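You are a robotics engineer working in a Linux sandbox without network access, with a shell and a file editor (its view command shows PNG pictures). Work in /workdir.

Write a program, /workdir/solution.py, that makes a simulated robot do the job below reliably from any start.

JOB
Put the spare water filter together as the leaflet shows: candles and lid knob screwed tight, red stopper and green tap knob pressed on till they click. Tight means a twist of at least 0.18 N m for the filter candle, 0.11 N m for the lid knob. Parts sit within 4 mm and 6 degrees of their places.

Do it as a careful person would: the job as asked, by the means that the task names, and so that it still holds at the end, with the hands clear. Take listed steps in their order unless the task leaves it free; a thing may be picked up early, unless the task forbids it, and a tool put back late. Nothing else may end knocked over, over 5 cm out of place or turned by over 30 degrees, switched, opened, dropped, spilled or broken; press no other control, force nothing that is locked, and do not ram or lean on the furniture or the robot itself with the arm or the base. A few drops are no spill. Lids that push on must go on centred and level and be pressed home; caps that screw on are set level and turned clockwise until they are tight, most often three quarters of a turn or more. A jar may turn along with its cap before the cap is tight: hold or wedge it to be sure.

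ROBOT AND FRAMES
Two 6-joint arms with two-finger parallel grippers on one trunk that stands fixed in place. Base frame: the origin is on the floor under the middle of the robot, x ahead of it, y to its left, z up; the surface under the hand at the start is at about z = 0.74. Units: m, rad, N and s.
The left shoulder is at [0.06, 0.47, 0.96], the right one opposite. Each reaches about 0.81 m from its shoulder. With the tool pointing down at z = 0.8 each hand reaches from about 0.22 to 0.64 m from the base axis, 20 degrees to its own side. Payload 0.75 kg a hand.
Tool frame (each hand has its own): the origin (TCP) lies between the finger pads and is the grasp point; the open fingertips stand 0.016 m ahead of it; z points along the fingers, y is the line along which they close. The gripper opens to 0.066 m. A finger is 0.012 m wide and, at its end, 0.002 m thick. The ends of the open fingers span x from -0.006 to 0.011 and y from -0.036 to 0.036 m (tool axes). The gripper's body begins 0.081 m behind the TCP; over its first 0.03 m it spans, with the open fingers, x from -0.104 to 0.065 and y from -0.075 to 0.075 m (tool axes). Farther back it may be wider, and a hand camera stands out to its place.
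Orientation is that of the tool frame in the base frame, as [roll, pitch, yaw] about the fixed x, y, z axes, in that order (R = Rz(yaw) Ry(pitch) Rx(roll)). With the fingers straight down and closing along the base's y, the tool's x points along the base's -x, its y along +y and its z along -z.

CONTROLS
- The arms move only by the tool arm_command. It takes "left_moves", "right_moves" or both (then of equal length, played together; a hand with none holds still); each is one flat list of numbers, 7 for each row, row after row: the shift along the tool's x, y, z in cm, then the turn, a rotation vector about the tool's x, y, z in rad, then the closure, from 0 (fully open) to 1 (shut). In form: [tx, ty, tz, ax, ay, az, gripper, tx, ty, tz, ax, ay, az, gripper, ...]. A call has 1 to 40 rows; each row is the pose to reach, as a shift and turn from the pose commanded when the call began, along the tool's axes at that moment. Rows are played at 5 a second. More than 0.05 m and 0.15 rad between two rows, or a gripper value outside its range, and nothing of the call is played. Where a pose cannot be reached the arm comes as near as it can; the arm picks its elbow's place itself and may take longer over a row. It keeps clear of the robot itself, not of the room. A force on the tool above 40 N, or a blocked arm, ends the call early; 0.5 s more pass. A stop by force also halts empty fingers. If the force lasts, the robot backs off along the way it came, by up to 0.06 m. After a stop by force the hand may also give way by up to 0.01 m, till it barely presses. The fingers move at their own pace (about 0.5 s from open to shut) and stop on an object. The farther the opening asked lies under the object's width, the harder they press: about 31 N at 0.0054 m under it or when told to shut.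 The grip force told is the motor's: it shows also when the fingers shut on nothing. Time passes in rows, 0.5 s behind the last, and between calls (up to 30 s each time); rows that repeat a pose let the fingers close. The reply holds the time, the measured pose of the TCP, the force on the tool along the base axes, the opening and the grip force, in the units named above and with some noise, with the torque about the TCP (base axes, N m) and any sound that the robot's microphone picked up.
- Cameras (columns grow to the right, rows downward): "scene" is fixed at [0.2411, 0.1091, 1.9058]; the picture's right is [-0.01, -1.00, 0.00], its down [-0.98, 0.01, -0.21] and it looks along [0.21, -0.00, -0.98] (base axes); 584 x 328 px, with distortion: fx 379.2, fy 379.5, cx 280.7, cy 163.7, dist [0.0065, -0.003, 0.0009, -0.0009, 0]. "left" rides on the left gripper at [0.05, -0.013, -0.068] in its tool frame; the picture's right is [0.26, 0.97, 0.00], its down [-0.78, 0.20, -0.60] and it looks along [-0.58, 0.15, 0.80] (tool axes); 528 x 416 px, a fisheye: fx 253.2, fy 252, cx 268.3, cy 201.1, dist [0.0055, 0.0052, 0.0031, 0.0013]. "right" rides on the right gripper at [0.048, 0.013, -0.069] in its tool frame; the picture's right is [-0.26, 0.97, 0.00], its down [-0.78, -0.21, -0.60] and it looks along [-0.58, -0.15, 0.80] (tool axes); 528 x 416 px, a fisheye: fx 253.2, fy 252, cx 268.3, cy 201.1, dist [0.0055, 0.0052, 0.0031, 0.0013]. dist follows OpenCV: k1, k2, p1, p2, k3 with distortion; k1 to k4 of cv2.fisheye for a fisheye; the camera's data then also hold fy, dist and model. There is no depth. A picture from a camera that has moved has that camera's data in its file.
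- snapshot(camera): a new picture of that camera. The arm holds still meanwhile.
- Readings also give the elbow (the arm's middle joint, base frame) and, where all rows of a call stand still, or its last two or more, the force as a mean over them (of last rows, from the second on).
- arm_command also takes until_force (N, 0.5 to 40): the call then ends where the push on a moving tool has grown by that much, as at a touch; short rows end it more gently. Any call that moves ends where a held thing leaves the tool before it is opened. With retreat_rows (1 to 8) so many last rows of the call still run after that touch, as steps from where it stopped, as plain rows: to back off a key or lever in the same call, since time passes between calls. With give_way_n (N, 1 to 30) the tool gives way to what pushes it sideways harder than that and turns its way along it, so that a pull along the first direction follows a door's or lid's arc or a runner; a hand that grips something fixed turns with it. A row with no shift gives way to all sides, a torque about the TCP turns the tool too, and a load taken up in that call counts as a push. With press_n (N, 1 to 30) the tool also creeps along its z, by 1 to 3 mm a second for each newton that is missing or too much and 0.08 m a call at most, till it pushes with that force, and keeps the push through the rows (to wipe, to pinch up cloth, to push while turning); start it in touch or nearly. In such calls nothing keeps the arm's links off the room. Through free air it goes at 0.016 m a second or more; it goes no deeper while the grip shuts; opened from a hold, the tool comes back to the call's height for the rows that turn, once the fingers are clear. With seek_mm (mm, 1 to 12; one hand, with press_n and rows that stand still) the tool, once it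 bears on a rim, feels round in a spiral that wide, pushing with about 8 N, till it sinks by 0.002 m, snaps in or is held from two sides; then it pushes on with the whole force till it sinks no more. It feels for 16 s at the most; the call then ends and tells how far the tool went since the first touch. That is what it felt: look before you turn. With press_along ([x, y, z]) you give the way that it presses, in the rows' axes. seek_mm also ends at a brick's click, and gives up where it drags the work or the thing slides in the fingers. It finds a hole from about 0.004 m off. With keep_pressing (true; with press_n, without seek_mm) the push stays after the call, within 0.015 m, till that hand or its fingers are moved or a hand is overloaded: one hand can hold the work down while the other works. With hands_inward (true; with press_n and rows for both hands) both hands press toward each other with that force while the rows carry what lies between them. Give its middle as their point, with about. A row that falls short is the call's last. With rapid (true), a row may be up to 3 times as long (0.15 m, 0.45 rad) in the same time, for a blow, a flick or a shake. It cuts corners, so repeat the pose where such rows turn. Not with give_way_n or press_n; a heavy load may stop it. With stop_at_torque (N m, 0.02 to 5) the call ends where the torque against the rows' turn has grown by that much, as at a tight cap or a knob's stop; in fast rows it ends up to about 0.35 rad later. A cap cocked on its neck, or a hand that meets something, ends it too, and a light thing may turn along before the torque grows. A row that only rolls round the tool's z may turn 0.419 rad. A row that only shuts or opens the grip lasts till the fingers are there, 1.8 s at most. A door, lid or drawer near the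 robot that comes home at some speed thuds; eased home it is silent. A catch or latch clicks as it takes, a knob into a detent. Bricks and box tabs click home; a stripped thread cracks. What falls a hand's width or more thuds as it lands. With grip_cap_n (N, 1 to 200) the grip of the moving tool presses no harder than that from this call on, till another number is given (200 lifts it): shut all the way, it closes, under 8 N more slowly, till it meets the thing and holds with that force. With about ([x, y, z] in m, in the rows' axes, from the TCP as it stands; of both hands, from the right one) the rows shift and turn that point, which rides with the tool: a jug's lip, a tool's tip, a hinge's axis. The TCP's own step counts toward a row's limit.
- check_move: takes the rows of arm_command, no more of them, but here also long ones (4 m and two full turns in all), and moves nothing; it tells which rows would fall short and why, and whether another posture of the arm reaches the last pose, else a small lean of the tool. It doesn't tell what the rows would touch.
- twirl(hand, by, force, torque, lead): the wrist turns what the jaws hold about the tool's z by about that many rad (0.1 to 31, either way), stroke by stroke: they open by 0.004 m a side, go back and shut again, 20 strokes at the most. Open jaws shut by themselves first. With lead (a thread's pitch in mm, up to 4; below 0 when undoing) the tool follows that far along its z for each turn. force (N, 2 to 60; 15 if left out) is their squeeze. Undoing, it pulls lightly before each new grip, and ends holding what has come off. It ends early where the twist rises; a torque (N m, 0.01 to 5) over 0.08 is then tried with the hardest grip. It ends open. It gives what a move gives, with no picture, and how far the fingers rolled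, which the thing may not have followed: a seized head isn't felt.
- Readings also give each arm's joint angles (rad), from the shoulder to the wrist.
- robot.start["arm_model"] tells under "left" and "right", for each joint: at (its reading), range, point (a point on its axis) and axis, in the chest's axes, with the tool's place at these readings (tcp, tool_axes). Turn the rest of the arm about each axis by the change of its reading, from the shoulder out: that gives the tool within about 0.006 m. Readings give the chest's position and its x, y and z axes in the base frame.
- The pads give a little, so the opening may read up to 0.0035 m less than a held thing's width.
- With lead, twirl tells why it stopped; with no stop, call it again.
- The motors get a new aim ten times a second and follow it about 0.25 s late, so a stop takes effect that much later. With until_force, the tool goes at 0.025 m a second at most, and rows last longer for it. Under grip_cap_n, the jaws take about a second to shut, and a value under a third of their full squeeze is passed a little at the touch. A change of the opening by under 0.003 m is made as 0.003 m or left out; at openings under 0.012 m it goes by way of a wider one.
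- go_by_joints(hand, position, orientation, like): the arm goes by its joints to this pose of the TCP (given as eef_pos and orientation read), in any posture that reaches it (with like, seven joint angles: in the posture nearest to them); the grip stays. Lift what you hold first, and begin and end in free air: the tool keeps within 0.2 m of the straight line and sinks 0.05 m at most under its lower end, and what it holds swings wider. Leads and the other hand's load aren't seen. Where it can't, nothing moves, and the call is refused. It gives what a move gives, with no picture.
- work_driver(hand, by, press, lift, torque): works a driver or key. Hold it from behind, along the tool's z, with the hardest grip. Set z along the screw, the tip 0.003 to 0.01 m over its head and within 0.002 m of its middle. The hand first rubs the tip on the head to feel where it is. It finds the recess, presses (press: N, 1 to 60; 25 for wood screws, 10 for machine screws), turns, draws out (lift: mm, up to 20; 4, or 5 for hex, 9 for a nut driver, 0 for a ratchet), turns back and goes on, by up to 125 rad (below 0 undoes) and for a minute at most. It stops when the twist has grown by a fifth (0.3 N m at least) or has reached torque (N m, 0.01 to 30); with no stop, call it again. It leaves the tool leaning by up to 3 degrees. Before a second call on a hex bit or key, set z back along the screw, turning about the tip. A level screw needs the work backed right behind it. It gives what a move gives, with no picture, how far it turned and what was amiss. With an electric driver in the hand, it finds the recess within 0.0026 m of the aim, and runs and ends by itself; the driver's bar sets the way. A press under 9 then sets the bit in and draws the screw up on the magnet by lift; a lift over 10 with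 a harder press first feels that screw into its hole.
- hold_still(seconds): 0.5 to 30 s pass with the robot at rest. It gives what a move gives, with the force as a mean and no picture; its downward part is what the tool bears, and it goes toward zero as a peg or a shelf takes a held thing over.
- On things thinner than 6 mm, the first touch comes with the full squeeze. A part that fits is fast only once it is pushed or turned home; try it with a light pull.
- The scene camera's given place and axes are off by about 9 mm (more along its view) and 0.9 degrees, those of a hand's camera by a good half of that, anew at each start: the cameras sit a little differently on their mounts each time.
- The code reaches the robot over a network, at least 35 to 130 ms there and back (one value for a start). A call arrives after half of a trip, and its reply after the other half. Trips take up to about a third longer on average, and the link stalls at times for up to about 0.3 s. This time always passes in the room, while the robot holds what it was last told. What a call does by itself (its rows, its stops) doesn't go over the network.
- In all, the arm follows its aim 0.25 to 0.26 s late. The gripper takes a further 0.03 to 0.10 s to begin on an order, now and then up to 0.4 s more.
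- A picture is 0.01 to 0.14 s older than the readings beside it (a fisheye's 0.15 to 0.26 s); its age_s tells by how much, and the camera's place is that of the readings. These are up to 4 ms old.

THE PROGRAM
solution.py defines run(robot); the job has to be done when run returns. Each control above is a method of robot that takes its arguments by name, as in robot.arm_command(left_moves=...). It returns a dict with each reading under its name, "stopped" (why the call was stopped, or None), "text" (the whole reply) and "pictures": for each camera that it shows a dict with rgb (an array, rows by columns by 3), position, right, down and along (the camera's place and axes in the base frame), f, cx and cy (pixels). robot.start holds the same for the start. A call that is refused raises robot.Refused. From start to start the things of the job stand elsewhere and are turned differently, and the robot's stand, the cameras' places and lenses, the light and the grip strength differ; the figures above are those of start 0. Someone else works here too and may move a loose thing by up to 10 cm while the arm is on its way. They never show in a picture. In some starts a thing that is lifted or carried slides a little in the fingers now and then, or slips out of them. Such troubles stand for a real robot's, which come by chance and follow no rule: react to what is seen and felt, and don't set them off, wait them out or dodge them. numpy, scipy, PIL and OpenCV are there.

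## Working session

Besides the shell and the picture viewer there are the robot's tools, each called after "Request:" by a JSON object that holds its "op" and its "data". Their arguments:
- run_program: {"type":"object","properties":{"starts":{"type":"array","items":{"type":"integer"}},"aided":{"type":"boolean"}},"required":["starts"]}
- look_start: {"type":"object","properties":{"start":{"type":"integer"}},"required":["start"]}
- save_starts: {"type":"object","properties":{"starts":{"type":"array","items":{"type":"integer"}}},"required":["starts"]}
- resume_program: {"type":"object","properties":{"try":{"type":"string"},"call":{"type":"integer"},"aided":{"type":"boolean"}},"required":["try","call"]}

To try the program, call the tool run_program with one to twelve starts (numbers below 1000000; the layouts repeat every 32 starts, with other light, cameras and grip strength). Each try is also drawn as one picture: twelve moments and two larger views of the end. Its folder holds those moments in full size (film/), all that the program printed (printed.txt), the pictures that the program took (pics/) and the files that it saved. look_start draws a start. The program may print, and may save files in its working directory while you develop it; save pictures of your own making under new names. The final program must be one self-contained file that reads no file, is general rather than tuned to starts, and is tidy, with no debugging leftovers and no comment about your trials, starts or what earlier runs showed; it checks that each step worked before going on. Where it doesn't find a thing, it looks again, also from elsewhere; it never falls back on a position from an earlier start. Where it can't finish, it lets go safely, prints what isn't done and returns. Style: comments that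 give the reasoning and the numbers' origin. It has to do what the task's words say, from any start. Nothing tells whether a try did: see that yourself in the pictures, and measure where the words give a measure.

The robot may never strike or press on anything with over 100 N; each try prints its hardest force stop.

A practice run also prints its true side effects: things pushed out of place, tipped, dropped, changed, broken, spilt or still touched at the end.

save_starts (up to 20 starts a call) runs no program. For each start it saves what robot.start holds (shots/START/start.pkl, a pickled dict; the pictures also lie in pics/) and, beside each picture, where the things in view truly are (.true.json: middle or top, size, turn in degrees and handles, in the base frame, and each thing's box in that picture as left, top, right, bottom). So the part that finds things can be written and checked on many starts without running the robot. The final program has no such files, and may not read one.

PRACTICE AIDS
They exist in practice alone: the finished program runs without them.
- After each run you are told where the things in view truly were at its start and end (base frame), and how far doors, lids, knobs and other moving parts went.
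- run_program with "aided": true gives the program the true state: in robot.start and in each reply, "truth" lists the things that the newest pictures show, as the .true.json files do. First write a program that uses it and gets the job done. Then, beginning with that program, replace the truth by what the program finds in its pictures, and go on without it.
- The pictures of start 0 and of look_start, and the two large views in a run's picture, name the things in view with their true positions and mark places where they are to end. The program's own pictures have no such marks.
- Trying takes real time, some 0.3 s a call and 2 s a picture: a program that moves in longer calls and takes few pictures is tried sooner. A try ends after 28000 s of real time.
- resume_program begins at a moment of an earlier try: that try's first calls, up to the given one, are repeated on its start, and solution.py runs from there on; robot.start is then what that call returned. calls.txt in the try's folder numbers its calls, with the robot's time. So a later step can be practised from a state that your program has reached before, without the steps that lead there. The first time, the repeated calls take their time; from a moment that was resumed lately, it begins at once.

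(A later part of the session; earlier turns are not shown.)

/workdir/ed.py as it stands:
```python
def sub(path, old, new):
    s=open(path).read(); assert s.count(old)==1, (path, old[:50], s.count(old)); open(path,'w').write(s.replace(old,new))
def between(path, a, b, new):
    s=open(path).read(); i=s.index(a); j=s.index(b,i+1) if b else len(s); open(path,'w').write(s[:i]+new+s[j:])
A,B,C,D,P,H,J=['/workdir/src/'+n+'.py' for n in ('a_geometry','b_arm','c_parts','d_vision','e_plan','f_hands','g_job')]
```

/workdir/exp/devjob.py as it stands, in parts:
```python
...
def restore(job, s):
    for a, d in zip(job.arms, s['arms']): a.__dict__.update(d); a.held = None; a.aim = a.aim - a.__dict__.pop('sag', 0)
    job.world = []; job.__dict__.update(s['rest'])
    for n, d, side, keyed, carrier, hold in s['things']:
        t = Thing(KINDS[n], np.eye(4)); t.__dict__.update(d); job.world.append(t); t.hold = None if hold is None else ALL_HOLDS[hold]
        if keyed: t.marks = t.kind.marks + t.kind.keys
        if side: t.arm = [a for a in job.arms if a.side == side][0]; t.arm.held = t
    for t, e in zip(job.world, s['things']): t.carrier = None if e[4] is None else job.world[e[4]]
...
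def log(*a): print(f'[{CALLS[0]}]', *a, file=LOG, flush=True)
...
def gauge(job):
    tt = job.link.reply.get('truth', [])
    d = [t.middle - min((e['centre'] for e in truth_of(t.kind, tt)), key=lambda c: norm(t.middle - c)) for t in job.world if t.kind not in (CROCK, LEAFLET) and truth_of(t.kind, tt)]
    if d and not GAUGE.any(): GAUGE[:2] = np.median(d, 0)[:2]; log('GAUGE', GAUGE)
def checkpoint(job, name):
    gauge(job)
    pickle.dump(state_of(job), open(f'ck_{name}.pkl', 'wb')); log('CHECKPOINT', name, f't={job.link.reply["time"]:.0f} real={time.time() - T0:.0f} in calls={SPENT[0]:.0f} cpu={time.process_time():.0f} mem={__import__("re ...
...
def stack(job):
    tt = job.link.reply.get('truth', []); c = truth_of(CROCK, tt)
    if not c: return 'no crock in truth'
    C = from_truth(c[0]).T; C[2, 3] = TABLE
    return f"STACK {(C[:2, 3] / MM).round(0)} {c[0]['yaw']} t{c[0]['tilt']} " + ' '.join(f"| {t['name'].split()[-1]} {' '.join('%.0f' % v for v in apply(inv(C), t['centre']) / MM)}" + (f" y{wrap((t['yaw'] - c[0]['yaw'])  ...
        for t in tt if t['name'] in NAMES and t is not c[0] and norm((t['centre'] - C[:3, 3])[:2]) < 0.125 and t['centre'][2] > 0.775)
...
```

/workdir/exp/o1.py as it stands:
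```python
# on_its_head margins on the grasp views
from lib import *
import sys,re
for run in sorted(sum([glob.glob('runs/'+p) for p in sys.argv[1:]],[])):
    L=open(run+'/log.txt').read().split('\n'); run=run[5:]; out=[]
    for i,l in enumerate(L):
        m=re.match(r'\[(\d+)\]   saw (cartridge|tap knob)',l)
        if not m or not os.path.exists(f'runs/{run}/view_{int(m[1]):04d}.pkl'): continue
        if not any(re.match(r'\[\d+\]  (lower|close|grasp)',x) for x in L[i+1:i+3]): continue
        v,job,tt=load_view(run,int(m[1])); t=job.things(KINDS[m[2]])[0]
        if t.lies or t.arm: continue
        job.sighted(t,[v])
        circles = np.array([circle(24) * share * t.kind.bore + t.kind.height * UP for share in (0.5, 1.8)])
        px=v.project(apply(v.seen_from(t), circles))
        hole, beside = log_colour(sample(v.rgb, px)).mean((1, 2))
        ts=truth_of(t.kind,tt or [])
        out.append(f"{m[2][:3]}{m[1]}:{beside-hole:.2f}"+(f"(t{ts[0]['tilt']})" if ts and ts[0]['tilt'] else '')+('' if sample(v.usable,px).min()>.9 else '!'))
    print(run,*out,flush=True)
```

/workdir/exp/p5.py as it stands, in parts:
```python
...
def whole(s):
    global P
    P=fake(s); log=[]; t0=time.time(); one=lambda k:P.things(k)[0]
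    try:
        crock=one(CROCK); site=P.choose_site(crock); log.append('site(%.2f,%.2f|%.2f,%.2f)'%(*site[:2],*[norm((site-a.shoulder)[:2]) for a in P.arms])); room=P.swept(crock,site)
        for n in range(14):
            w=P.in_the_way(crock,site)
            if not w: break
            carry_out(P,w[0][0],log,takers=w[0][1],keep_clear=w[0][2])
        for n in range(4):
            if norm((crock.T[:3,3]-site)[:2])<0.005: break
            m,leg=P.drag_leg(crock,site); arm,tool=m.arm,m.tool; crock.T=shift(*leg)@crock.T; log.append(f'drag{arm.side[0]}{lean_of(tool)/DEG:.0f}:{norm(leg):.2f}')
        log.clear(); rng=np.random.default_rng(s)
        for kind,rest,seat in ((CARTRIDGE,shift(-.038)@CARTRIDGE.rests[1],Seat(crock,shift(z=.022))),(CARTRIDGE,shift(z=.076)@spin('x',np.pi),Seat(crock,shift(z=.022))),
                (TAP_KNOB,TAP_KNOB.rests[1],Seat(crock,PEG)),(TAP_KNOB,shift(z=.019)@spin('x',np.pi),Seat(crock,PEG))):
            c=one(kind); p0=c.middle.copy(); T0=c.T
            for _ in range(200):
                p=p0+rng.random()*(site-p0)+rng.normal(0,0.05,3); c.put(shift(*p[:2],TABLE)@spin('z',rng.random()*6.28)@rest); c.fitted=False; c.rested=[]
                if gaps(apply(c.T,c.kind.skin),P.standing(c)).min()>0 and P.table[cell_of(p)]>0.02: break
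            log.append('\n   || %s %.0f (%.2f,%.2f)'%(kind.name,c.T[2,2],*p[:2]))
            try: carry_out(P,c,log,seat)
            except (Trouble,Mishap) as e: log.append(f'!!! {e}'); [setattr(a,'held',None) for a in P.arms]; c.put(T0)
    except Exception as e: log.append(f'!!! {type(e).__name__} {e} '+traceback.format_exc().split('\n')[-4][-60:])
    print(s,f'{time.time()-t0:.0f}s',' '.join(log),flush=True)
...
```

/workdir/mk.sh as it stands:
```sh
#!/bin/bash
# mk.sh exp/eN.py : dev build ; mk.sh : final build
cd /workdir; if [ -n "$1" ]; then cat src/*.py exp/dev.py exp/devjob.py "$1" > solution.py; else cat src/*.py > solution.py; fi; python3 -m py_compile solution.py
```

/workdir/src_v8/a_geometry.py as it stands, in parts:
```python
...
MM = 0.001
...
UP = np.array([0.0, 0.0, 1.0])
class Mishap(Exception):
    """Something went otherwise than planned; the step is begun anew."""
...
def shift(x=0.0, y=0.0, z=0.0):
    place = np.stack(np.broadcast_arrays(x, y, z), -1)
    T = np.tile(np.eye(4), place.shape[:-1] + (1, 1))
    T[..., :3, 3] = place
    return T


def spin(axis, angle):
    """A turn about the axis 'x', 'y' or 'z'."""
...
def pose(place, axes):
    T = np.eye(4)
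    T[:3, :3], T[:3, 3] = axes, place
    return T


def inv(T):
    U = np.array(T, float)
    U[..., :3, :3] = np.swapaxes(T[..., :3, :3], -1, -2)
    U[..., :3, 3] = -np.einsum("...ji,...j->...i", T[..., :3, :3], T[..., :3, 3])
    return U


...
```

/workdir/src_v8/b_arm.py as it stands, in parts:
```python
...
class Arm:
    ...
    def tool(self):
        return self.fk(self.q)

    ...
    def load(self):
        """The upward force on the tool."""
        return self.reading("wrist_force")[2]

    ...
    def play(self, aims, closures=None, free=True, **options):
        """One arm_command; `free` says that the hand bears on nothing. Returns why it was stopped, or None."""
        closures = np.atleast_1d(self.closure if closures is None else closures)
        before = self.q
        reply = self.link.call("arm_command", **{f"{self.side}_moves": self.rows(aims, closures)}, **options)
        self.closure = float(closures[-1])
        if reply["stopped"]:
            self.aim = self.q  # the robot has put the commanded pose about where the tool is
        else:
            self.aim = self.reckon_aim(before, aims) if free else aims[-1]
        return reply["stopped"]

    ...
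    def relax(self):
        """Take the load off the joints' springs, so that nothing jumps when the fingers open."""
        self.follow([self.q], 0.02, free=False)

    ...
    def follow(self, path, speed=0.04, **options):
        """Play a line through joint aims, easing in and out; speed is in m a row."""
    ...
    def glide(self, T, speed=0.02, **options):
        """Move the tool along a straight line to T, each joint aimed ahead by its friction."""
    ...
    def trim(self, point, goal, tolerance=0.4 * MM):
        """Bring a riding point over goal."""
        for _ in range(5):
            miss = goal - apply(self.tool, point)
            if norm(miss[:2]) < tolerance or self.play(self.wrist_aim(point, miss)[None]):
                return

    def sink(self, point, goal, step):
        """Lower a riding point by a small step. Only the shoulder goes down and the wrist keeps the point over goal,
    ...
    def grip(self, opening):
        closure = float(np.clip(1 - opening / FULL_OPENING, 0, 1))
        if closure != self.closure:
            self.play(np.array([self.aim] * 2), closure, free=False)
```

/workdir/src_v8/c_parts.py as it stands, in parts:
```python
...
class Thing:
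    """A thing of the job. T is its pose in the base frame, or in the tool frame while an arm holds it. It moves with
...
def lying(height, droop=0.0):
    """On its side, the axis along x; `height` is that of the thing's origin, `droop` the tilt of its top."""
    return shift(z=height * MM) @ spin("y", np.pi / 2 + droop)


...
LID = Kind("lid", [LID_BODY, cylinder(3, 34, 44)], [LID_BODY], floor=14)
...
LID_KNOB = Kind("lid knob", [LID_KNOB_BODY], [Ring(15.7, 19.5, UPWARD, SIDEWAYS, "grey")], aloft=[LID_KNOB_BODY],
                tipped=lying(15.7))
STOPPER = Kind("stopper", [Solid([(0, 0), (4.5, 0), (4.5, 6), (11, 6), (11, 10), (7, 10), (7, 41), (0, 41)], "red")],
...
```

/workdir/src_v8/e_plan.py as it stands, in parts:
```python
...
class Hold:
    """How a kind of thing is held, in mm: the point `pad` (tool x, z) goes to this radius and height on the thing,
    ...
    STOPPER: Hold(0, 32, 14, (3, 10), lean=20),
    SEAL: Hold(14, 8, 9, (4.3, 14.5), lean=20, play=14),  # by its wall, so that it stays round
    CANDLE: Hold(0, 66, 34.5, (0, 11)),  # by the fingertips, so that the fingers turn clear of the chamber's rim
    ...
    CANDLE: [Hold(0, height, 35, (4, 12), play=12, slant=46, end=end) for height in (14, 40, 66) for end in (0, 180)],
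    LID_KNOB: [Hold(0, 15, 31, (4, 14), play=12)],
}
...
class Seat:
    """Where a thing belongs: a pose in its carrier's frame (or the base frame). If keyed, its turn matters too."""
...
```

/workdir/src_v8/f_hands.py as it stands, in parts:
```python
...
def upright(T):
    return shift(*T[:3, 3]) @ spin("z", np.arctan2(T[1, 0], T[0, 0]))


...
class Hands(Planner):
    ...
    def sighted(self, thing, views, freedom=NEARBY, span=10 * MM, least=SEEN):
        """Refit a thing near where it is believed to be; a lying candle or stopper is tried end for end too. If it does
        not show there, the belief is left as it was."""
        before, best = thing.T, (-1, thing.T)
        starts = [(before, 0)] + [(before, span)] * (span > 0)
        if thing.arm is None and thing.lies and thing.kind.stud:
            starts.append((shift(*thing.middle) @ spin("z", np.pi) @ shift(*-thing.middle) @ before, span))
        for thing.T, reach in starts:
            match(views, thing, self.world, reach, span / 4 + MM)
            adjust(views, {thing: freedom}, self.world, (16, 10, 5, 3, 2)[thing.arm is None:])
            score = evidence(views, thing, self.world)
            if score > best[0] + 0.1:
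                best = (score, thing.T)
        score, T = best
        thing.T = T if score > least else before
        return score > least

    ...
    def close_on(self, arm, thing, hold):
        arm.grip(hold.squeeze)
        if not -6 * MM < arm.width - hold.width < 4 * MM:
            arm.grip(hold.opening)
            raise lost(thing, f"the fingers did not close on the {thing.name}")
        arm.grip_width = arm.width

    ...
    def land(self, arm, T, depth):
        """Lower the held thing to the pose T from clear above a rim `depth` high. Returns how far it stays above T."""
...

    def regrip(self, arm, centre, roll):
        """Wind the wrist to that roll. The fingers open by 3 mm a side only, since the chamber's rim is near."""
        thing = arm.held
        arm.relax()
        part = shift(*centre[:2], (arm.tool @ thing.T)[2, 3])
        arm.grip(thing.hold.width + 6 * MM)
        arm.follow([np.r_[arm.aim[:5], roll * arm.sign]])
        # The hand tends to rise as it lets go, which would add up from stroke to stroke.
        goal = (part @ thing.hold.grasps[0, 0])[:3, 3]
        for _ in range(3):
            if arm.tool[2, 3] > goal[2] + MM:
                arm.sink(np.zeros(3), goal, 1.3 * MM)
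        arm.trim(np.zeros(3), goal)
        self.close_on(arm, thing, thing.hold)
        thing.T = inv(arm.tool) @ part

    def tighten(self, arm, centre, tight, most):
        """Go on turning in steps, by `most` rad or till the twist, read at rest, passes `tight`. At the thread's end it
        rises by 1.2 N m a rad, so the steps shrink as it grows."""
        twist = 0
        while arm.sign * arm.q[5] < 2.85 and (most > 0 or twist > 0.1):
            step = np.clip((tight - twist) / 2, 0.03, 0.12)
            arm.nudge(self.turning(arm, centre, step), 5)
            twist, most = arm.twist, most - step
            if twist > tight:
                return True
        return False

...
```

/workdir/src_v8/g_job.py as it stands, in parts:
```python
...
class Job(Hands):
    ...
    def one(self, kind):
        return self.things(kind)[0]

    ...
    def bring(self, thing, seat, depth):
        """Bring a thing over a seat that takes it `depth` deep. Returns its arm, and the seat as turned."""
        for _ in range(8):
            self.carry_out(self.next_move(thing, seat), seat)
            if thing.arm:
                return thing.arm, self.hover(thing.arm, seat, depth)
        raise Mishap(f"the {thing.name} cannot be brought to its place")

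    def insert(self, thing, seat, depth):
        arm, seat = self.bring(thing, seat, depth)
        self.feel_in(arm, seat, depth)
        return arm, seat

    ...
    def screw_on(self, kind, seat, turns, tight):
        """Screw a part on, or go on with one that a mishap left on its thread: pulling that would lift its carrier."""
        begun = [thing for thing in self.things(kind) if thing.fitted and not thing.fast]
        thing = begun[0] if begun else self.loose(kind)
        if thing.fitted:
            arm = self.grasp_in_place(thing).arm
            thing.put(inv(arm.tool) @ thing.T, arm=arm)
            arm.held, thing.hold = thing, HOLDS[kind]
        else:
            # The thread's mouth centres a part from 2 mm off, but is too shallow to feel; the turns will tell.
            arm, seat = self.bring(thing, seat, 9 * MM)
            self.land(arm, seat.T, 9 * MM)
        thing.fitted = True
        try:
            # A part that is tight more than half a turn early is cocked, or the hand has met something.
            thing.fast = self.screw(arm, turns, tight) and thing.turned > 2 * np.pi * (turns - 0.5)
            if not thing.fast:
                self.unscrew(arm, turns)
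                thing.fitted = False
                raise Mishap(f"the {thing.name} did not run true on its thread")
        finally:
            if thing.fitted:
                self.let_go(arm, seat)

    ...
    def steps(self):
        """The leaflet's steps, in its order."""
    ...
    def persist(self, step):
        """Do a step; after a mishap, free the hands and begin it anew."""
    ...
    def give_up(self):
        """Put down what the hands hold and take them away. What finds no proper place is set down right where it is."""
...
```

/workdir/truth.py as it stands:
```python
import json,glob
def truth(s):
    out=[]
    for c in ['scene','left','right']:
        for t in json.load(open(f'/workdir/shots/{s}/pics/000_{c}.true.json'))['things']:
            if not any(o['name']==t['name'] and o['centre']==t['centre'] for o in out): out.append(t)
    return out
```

```bash
cd /workdir && cat > /tmp/e.py <<'EOF'
import sys; sys.path.insert(0,'/workdir')
from ed import *
sub(H,'''        starts = [(before, 0)] + [(before, span)] * (span > 0)
''','''        starts = [(before, reach) for reach in sorted({0, span})]
''')
sub(B,'''            self.aim = self.q  # the robot has put the commanded pose about where the tool is
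''','''            self.aim = self.q  # the robot has put the commanded pose about where the tool is
            if self.held and "left the tool" in reply["stopped"]:
                raise Mishap(f"the {self.held.name} slipped out of the fingers")
''')
between(H,'    def regrip(self','    def tighten(','''    def regrip(self, arm, centre, roll):
        """Wind the wrist to that roll. The backs of the open fingers would catch on the chamber's rim and swing the
        chamber off its seat, so they open by 3 mm a side only and rise by 1 cm, which leaves them 6 mm of room."""
        thing, tcp = arm.held, np.zeros(3)
        arm.relax()
        part = shift(*centre[:2], (arm.tool @ thing.T)[2, 3])
        goal = (part @ thing.hold.grasps[0, 0])[:3, 3]
        arm.grip(thing.hold.width + 6 * MM)
        arm.glide(pose(goal + 0.01 * UP, (upright(arm.tool) @ spin("x", np.pi))[:3, :3]))
        arm.trim(tcp, goal, MM)
        if arm.follow([np.r_[arm.aim[:5], roll * arm.sign]], stop_at_torque=0.2):
            raise Mishap(f"the fingers caught on something beside the {thing.name}")
        for _ in range(12):
            if arm.tool[2, 3] > goal[2] + MM:
                arm.sink(tcp, goal, 1.3 * MM)
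        arm.trim(tcp, goal)
        self.close_on(arm, thing, thing.hold)
        thing.T = inv(arm.tool) @ part

''')
sub(C,'''                tipped=lying(15.7))''','''                tipped=lying(15.7), bore=3.3)''')
sub(P,'''    LID_KNOB: [Hold(0, 15, 31, (4, 14), play=12)],''','''    LID_KNOB: [Hold(0, height, 31, (4, 14), play=12, slant=31, end=end) for height, end in ((15, 0), (7, 180))],''')
sub(P,'''SEAL: Hold(14, 8, 9,''','''SEAL: Hold(14, 6, 9,''')
sub(J,'''            # The thread's mouth centres a part from 2 mm off, but is too shallow to feel; the turns will tell.
            arm, seat = self.bring(thing, seat, 9 * MM)
            self.land(arm, seat.T, 9 * MM)
''','''            # The thread's mouth centres a part from 2 mm off and holds it 3 to 5 mm high; the turns will tell the rest.
            arm, seat = self.bring(thing, seat, 9 * MM)
            if self.land(arm, seat.T, 9 * MM) > 8 * MM:
                raise Mishap(f"the {thing.name} does not find its thread")
''')
EOF
python3 /tmp/e.py && ./mk.sh && sed -i 's/saw (cartridge|tap knob)/saw (lid knob)/' exp/o1.py && export OMP_NUM_THREADS=1 OPENBLAS_NUM_THREADS=1 && (PYTHONPATH=/workdir:$PYTHONPATH python3 exp/o1.py '033_*' '029_*' > v/o1.txt 2>&1 & PYTHONPATH=/workdir:$PYTHONPATH python3 exp/o1.py '032_*' '031_*' > v/o2.txt 2>&1; wait); cat v/o1.txt v/o2.txt; grep -h -A1 "lower.*seal in upper.* 1[12].0 tilt" runs/03[1-3]*/log.txt runs/02[89]*/log.txt | grep let_go | cut -c1-150
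```

```text
029_start100 lid141:0.01
029_start101 lid103:-0.00 lid136:-0.01 lid1237:-0.03
029_start102 lid70:-0.03 lid1318:0.02 lid1360:-0.01
029_start103 lid102:-0.02 lid141:0.01 lid1290:0.02
029_start105
029_start115 lid106:0.04 lid165:-0.01 lid1220:-0.01
029_start118 lid109:-0.06 lid143:-0.06 lid1727:0.03
029_start97 lid71:-0.03 lid102:0.03 lid819:0.00
029_start98 lid129:-0.00 lid163:-0.01 lid1203:-0.05
029_start99 lid110:-0.00 lid150:-0.01
033_start140 lid138:-0.01 lid176:-0.02 lid1326:-0.05
033_start141 lid104:-0.01 lid152:-0.01 lid1325:-0.01 lid1471:-0.04
033_start142 lid71:-0.03
033_start143 lid196:-0.03 lid1505:-0.01 lid1558:-0.01
033_start144 lid69:-0.01 lid1183:0.05 lid1235:-0.02
033_start145 lid71:-0.03 lid136:-0.03 lid1432:-0.03
033_start146 lid117:-0.04 lid1245:-0.04 lid1292:-0.08
033_start147 lid107:-0.02 lid154:0.97(t180) lid188:1.05(t180) lid1247:1.19(t180) lid1342:-0.06 lid1495:-0.04
033_start148 lid107:-0.01 lid141:0.02 lid1291:0.01 lid1435:-0.04
033_start149 lid133:-0.03
033_start150 lid106:-0.02 lid140:-0.01 lid1469:-0.03 lid1581:-0.04
033_start151 lid70:0.02 lid106:0.02 lid1241:-0.03 lid1384:-0.05
031_start106 lid70:-0.02 lid104:-0.00 lid1278:-0.04
031_start107 lid72:-0.00 lid109:-0.00 lid1357:0.02 lid1488:0.01
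031_start109 lid115:-0.03 lid154:0.01
031_start110 lid69:-0.02 lid101:-0.01 lid1155:-0.01 lid1302:-0.02
031_start112 lid69:-0.01 lid1413:-0.04 lid1560:-0.02
031_start114 lid114:-0.03 lid146:-0.03 lid1392:0.06 lid1555:-0.01
031_start116 lid103:-0.03 lid139:-0.02
031_start117 lid108:-0.04 lid1223:-0.03 lid1270:-0.01
031_start119 lid71:-0.02 lid108:-0.02
031_start120 lid129:-0.00 lid1496:0.01 lid1551:-0.00
031_start121 lid118:-0.02 lid160:0.01 lid1240:-0.04 lid1374:-0.01
031_start123 lid70:-0.06 lid108:-0.03 lid1400:-0.02 lid1534:-0.05
032_start128 lid182:-0.04 lid242:-0.01 lid286:-0.04 lid1498:0.01
032_start129 lid70:-0.02 lid1481:-0.00 lid1520:-0.01 lid1661:-0.01
032_start130 lid108:-0.02 lid156:-0.01 lid201:0.00 lid1228:-0.03 lid1367:-0.05
032_start131 lid116:0.00 lid153:-0.02 lid311:-0.01
032_start132 lid140:-0.01 lid178:-0.05 lid1436:0.01
032_start133
032_start134 lid70:-0.05
032_start135 lid109:-0.00 lid147:-0.01 lid1412:0.02
032_start136 lid147:-0.01 lid180:-0.01
032_start137 lid106:-0.02
032_start138 lid71:0.00 lid112:0.03 lid1715:0.04 lid1849:-0.04
032_start139 lid70:-0.02 lid107:0.02 lid1375:0.04
[886]  let_go seal -1.1 -1.6 0.8 seal in upper chamber: -30.4 -11.9 8.0 tilt 0 yaw -105/-88
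[839]  let_go seal -0.5 -0.0 -0.3 seal in upper chamber: -29.7 -11.5 8.0 tilt 0 yaw 24/-79
[737]  let_go seal 0.1 0.4 1.0 seal in upper chamber: -29.6 -12.0 8.0 tilt 0 yaw -162/-92
[922]  let_go seal 0.0 1.8 0.1 seal in upper chamber: 30.0 -11.3 8.0 tilt 0 yaw 35/-73
[903]  let_go seal -1.9 -2.1 0.1 seal in upper chamber: 30.6 -10.9 8.0 tilt 0 yaw 84/-104
[834]  let_go seal -0.7 -0.1 0.4 seal in upper chamber: 29.3 -11.0 8.0 tilt 0 yaw 95/-96
[893]  let_go seal -1.5 1.1 -0.2 seal in upper chamber: 30.4 -11.9 8.0 tilt 0 yaw 157/-92
[760]  let_go seal 1.0 -0.1 0.8 seal in upper chamber: -29.8 -11.7 8.0 tilt 0 yaw -169/-97
[830]  let_go seal 0.4 -0.0 0.3 seal in upper chamber: 29.6 -11.5 8.0 tilt 0 yaw 78/-97
[789]  let_go seal 1.3 1.7 0.7 seal in upper chamber: 30.6 -13.1 8.0 tilt 0 yaw 49/-88
[791]  let_go seal -2.3 -0.1 0.3 seal in upper chamber: 30.4 -11.6 8.0 tilt 0 yaw 160/-87
```

```bash
cd /workdir && python3 - <<'EOF'
s=open('exp/p5.py').read()
a=s.index("        for kind,rest,seat in ("); b=s.index("            c=one(kind)")
s=s[:a]+"""        lid=Thing(LID,shift(*site[:2],0.95)); P.world.append(lid); lid.fitted=True
        for kind,rest,seat in ((LID_KNOB,LID_KNOB.rests[1],Seat(lid,shift(z=.034))),(LID_KNOB,shift(z=.022)@spin('x',np.pi),Seat(lid,shift(z=.034))),(LID_KNOB,shift(z=.022)@spin('x',np.pi),Seat(lid,shift(z=.034)))):
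"""+s[b:]
s=s.replace("p=p0+rng.random()*(site-p0)+rng.normal(0,0.05,3)","p=np.array([0.28+0.3*rng.random(),-0.35+0.8*rng.random(),0])")
open('exp/p6.py','w').write(s)
EOF
export OMP_NUM_THREADS=1 OPENBLAS_NUM_THREADS=1; (python3 exp/p6.py 0 3 6 9 12 19 > v/o2.txt 2>&1 &  python3 exp/p1.py 0 5 12 19 26 7 > v/o1.txt 2>&1; wait); cut -c1-260 v/o2.txt; cut -c100-360 v/o1.txt
```

```text
0 32s 
   || lid knob 0 (0.47,-0.13) lid k*R30>0(0.60,-0.33)c15 R0>0(0.60,-0.40) R50>40(0.60,-0.44) R0>0 
   || lid knob -1 (0.46,0.23) lid k*L40>52(0.39,0.17)c18 R50>40(0.60,-0.34) R0>0 
   || lid knob -1 (0.32,0.19) lid k*L40>52(0.42,0.14)c18 L0>0(0.35,0.17)c16 via R50>40(0.34,-0.34) R0>0
3 34s 
   || lid knob 0 (0.31,-0.16) lid kR30>30(0.28,-0.22)c16 R40>50(0.50,-0.48) R0>0 
   || lid knob -1 (0.41,0.12) lid k*L40>52(0.46,0.35)c19 L0>0(0.46,0.39)c15 L50>40(0.48,-0.08) R0>0 
   || lid knob -1 (0.57,-0.12) upperR0>0(0.52,-0.56) *R40>52(0.50,-0.19)c18 R0>0(0.50,-0.22) R50>40(0.48,-0.26) R0>0
6 27s 
   || lid knob 0 (0.39,0.44) lid kL40>50(0.28,0.06) R0>0 
   || lid knob -1 (0.48,-0.09) upperR0>0(0.60,-0.36) *R50>42(0.50,-0.19)c22 R0>0(0.42,-0.26) R40>50(0.42,-0.30) R0>0 
   || lid knob -1 (0.28,0.43) lid k*L40>52(0.39,0.39)c18 L0>5(0.39,0.42) L50>40(0.28,0.06) R0>0
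9 28s 
   || lid knob 0 (0.51,0.22) lid kL0>0(0.50,0.35) L40>50(0.28,0.06) R0>0 
   || lid knob -1 (0.54,0.38) lid k*L40>52(0.60,0.46)c18 L0>0(0.60,0.50) L50>40(0.28,0.06) R0>0 
   || lid knob -1 (0.41,0.04) lid k*L40>52(0.32,0.06)c19 *L0>0(0.42,0.06) L0>5(0.42,0.10) L40>50(0.28,0.06) R0>0
12 25s 
   || lid knob 0 (0.36,0.41) lid kL40>50(0.46,-0.06) R0>0 
   || lid knob -1 (0.54,-0.35) lid k*R40>52(0.60,-0.51)c19 R0>0(0.60,-0.62) R50>40(0.58,-0.64) R0>0 
   || lid knob -1 (0.42,0.02) lid k*L40>52(0.60,0.32)c19 L0>0(0.60,0.35) L40>50(0.46,-0.06) R0>0
19 68s 
   || lid knob 0 (0.41,0.39) lid kL30>30(0.39,0.46)c18 L50>40(0.48,-0.02)c18 L20>20(0.48,0.04) L10>10(0.32,0.12) R30>30(0.42,-0.24) R0>0 
   || lid knob -1 (0.51,0.08) lid k*L40>52(0.42,0.14)c18 L0>0(0.39,0.14) L40>50(0.48,-0.02)c17 L20>20(0.48,0.04) L10>10(0.32,0.12) R30>30(0.42,-0.24) R0>0 
   || lid knob -1 (0.55,0.39) lid k*L40>52(0.57,0.50)c18 L0>0(0.57,0.53) L40>50(0.48,-0.02)c18 L20>20(0.48,0.04) L10>10(0.32,0.12) R30>30(0.42,-0.24) R0>0
) lid kL0>0(0.38,0.04) lid kR10>10(0.58,-0.16) dragl20:0.30 tap kR20>20 cartrL10>10 collaL0>0 upperR10>10 stoppR7>7(0.60,-0.30) R47>50H R5>5 sealR0>0 sealR0>0 candlR42>50H R0>0 candlR46>45H R0>0 lidL20>20 lid kR10>10(0.54,-0.18) R0>0
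ragr5:0.18 tap kR0>0 cartrL20>20 collaL0>0 upperR0>0 stoppR7>7(0.46,-0.33) R47>50H R5>5 sealR0>0 sealR0>0 candlR2>2(0.50,-0.37) R46>45H R0>0 candlR32>60H R0>0 lidL30>30 lid kR0>0
id kR5>5(0.60,-0.30) dragr0:0.21 tap kL10>10(0.46,0.00) R10>10 cartrL0>0 collaL0>0 upperR0>0 stoppR7>7(0.57,-0.48) R47>50H R5>5 sealR0>0 sealR0>0 candlR46>45H R0>0 candlR2>2(0.53,-0.51) R46>45H R0>0 lidL20>20 lid kR0>0
ragr0:0.17 tap kL10>10 cartrL0>0 collaL0>0 upperR0>0 stoppR47>50H R5>5 sealR10>10(0.42,-0.16) R0>0 sealR0>0 candlR46>45H R0>0 candlR32>60H R0>0 lidL20>20 lid kR0>0
cartrL10>10 collaL0>0 upperR0>0 stoppR7>7(0.53,-0.44) R47>50H R5>5 sealR0>0 sealR20>20(0.60,-0.36) R0>0 candlR42>50H R0>0 candlR46>45H R0>0 lidL30>30 lid kR0>0
ragr10:0.20 tap kR0>0 cartrL20>20 collaL5>5 upperR20>20 stoppR7>7(0.60,-0.37) R47>50H R5>5 sealR0>0 sealR0>0 candlR41>50H R0>0 candlR2>2(0.53,-0.37) R46>45H R0>0 lidL30>30 lid kR0>0
```

```bash
cd /workdir && cat > exp/r3.py <<'EOF'
def run(robot):
    """resume right after a slip: state from the last view before it"""
    path, first, last = open('/workdir/exp/resume_view.txt').read().split()
    job = JOB[0] = Job(robot); s = pickle.load(open('/workdir/runs/' + path, 'rb'))[3]; restore(job, s); CALLS[0] = s['calls']
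    for a in job.arms:
        a.aim = a.q
        if a.held and os.path.exists('/workdir/exp/bound.txt'): a.held.bound_for = eval(open('/workdir/exp/bound.txt').read())
    gauge(job)
    try:
        for k, (name, step) in list(enumerate(job.steps()))[int(first):int(last) + 1]:
            log('STEP', name)
            if k == int(first):
                state = [0]
                def once(step=step):
                    state[0] += 1
                    if state[0] == 1: raise Mishap('resumed')
                    return step()
                job.persist(once)
            else: job.persist(step)
            log(stack(job)); checkpoint(job, k)
        log('DONE')
    except Exception:
        log('FAILED', traceback.format_exc())
        try: job.give_up(); log('GAVE UP')
        except Exception: log('GIVE UP FAILED', traceback.format_exc())
EOF
echo "033_start147/view_0118.pkl 1 1" > exp/resume_view.txt; rm -f exp/bound.txt; ./mk.sh exp/r3.py
```

```text
(no output)
```

Request:
{"op": "resume_program", "data": {"try": "033_start147", "call": 119, "aided": true}}

```text
start 147: the program ran to its end; ended at 341 s after 88 calls; force stops 0; side effects: none; picture: runs/036_start147/film.png
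truly, at the start (base frame, m): filter crock middle [0.457, 0.05, 0.8], turned 104.0 degrees; mineral cartridge middle [0.444, 0.382, 0.778], turned 27.0 degrees; filter collar middle [0.515, 0.253, 0.75], turned -90.0 degrees; upper chamber middle [0.519, -0.153, 0.787], turned -95.0 degrees; filter lid middle [0.3, 0.257, 0.762], turned -96.0 degrees; candle seal middle [0.392, -0.165, 0.745], turned -31.0 degrees; candle seal middle [0.406, -0.468, 0.745], turned -13.0 degrees; tap knob middle [0.274, -0.009, 0.75], turned -159.0 degrees; blanking stopper middle [0.479, -0.309, 0.749], turned -150.0 degrees; lid knob middle [0.301, 0.425, 0.751], turned -90.0 degrees; filter candle middle [0.394, -0.316, 0.757], turned -156.0 degrees; filter candle middle [0.304, -0.453, 0.757], turned 170.0 degrees; candle holder middle [0.32, -0.285, 0.748], turned -90.0 degrees
truly, at the end (base frame, m): filter crock middle [0.318, -0.065, 0.8], turned 104.0 degrees; mineral cartridge middle [0.444, 0.382, 0.778], turned 27.0 degrees; filter collar middle [0.515, 0.253, 0.75], turned -90.0 degrees; upper chamber middle [0.519, -0.153, 0.787], turned -95.0 degrees; filter lid middle [0.3, 0.257, 0.762], turned -96.0 degrees; candle seal middle [0.392, -0.165, 0.745], turned -31.0 degrees; candle seal middle [0.406, -0.468, 0.745], turned -13.0 degrees; tap knob middle [0.279, 0.135, 0.75], turned -113.0 degrees; blanking stopper middle [0.479, -0.309, 0.749], turned -150.0 degrees; lid knob middle [0.323, 0.439, 0.751], turned -71.0 degrees; filter candle middle [0.394, -0.316, 0.757], turned -156.0 degrees; filter candle middle [0.304, -0.453, 0.757], turned 170.0 degrees; candle holder middle [0.32, -0.285, 0.748], turned -90.0 degrees
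```

```bash
cd /workdir && cat runs/036_start147/log.txt | cut -c1-220 | tail -60
```

```text
[118] GAUGE [0.0029 0.0048 0.    ]
[118] STEP place the crock
[118] MISHAP resumed; trying again
[147]   saw lid knob -4.2 0.0 3.6 tilt 2/180 score 0.91 n 70 moved 3.8/2.4
[147]  find_again lid knob -4.7 0.4 -0.1 tilt 0/180
[147]  next_move lid knob left lean 5 cost 8.5 from [0.321 0.444] -> None [0.28 0.06 0.74]
[154]   saw lid knob -3.9 0.2 3.6 tilt 0/180 score 0.82 n 40 moved 3.9/0.3
[154] MISHAP the lid knob stands on its head; trying again
[157]  drag_leg right [-0.1341 -0.113   0.    ]
[166]   saw crock -1.0 0.6 -0.5 yaw 0.9 score 0.85 n 152 moved 0.3/0.3
[174]  lower -1.4 F 1
[181]  lower 0.6 F 0
[183]  close crock w 5.9 relax moved [0.2 1.  0.6] close moved [ 0.7  0.6 -0. ] F 1
[183]  grasp crock width 5.9 tool miss [-0.7 -0.7  1.2]
[196]  haul crock -0.3 1.5 -0.5 yaw 1.1
[206]   saw crock -0.2 0.1 -0.8 yaw 0.6 score 0.78 n 243 moved 1.4/0.4
[206] STACK [293. -71.] 104.0 t0 
[206] CHECKPOINT 1 t=341 real=418 in calls=171 cpu=12 mem=259
[206] DONE
```

```bash
cd /workdir && cat mk.sh; ls src exp; wc -l src/*.py; cat exp/full.py; cat exp/r3.py
```

```text
#!/bin/bash
# mk.sh exp/eN.py : dev build ; mk.sh : final build
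cd /workdir; if [ -n "$1" ]; then cat src/*.py exp/dev.py exp/devjob.py "$1" > solution.py; else cat src/*.py > solution.py; fi; python3 -m py_compile solution.py
exp:
ba.pkl
c1.py
c2.py
col.py
dev.py
devjob.py
drop.py
e1.py
e10.py
e11.py
e12.py
e13.py
e14.py
e2.py
e3.py
e4.py
e5.py
e6.py
e7.py
e8.py
e9.py
finger.pkl
full.py
h1.py
h2.py
lib0.py
lint.py
m8.pkl
o1.py
o2.py
p1.py
p2.py
p3.py
p4.py
p5.py
p6.py
peek.py
q1.py
r1.py
r2.py
r3.py
resume.txt
resume_view.txt
s1.py
s2.py
s3.py
show.py
sight0.pkl
sight10.pkl
sight13.pkl
sight17.pkl
sight24.pkl
sight3.pkl
sight7.pkl
sight8.pkl
slip.py
t1.py
t10.py
t11.py
t12.py
t13.py
t14.py
t15.py
t16.py
t17.py
t18.py
t19.py
t2.py
t20.py
t3.py
t4.py
t5.py
t6.py
t7.py
t8.py
t9.py
v1.py
vis0.py

src:
a_geometry.py
b_arm.py
c_parts.py
d_vision.py
e_plan.py
f_hands.py
g_job.py
    99 src/a_geometry.py
   264 src/b_arm.py
   280 src/c_parts.py
   503 src/d_vision.py
   497 src/e_plan.py
   492 src/f_hands.py
   250 src/g_job.py
  2385 total
def run(robot): whole(robot)
def run(robot):
    """resume right after a slip: state from the last view before it"""
    path, first, last = open('/workdir/exp/resume_view.txt').read().split()
    job = JOB[0] = Job(robot); s = pickle.load(open('/workdir/runs/' + path, 'rb'))[3]; restore(job, s); CALLS[0] = s['calls']
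    for a in job.arms:
        a.aim = a.q
        if a.held and os.path.exists('/workdir/exp/bound.txt'): a.held.bound_for = eval(open('/workdir/exp/bound.txt').read())
    gauge(job)
    try:
        for k, (name, step) in list(enumerate(job.steps()))[int(first):int(last) + 1]:
            log('STEP', name)
            if k == int(first):
                state = [0]
                def once(step=step):
                    state[0] += 1
                    if state[0] == 1: raise Mishap('resumed')
                    return step()
                job.persist(once)
            else: job.persist(step)
            log(stack(job)); checkpoint(job, k)
        log('DONE')
    except Exception:
        log('FAILED', traceback.format_exc())
        try: job.give_up(); log('GAVE UP')
        except Exception: log('GIVE UP FAILED', traceback.format_exc())
```

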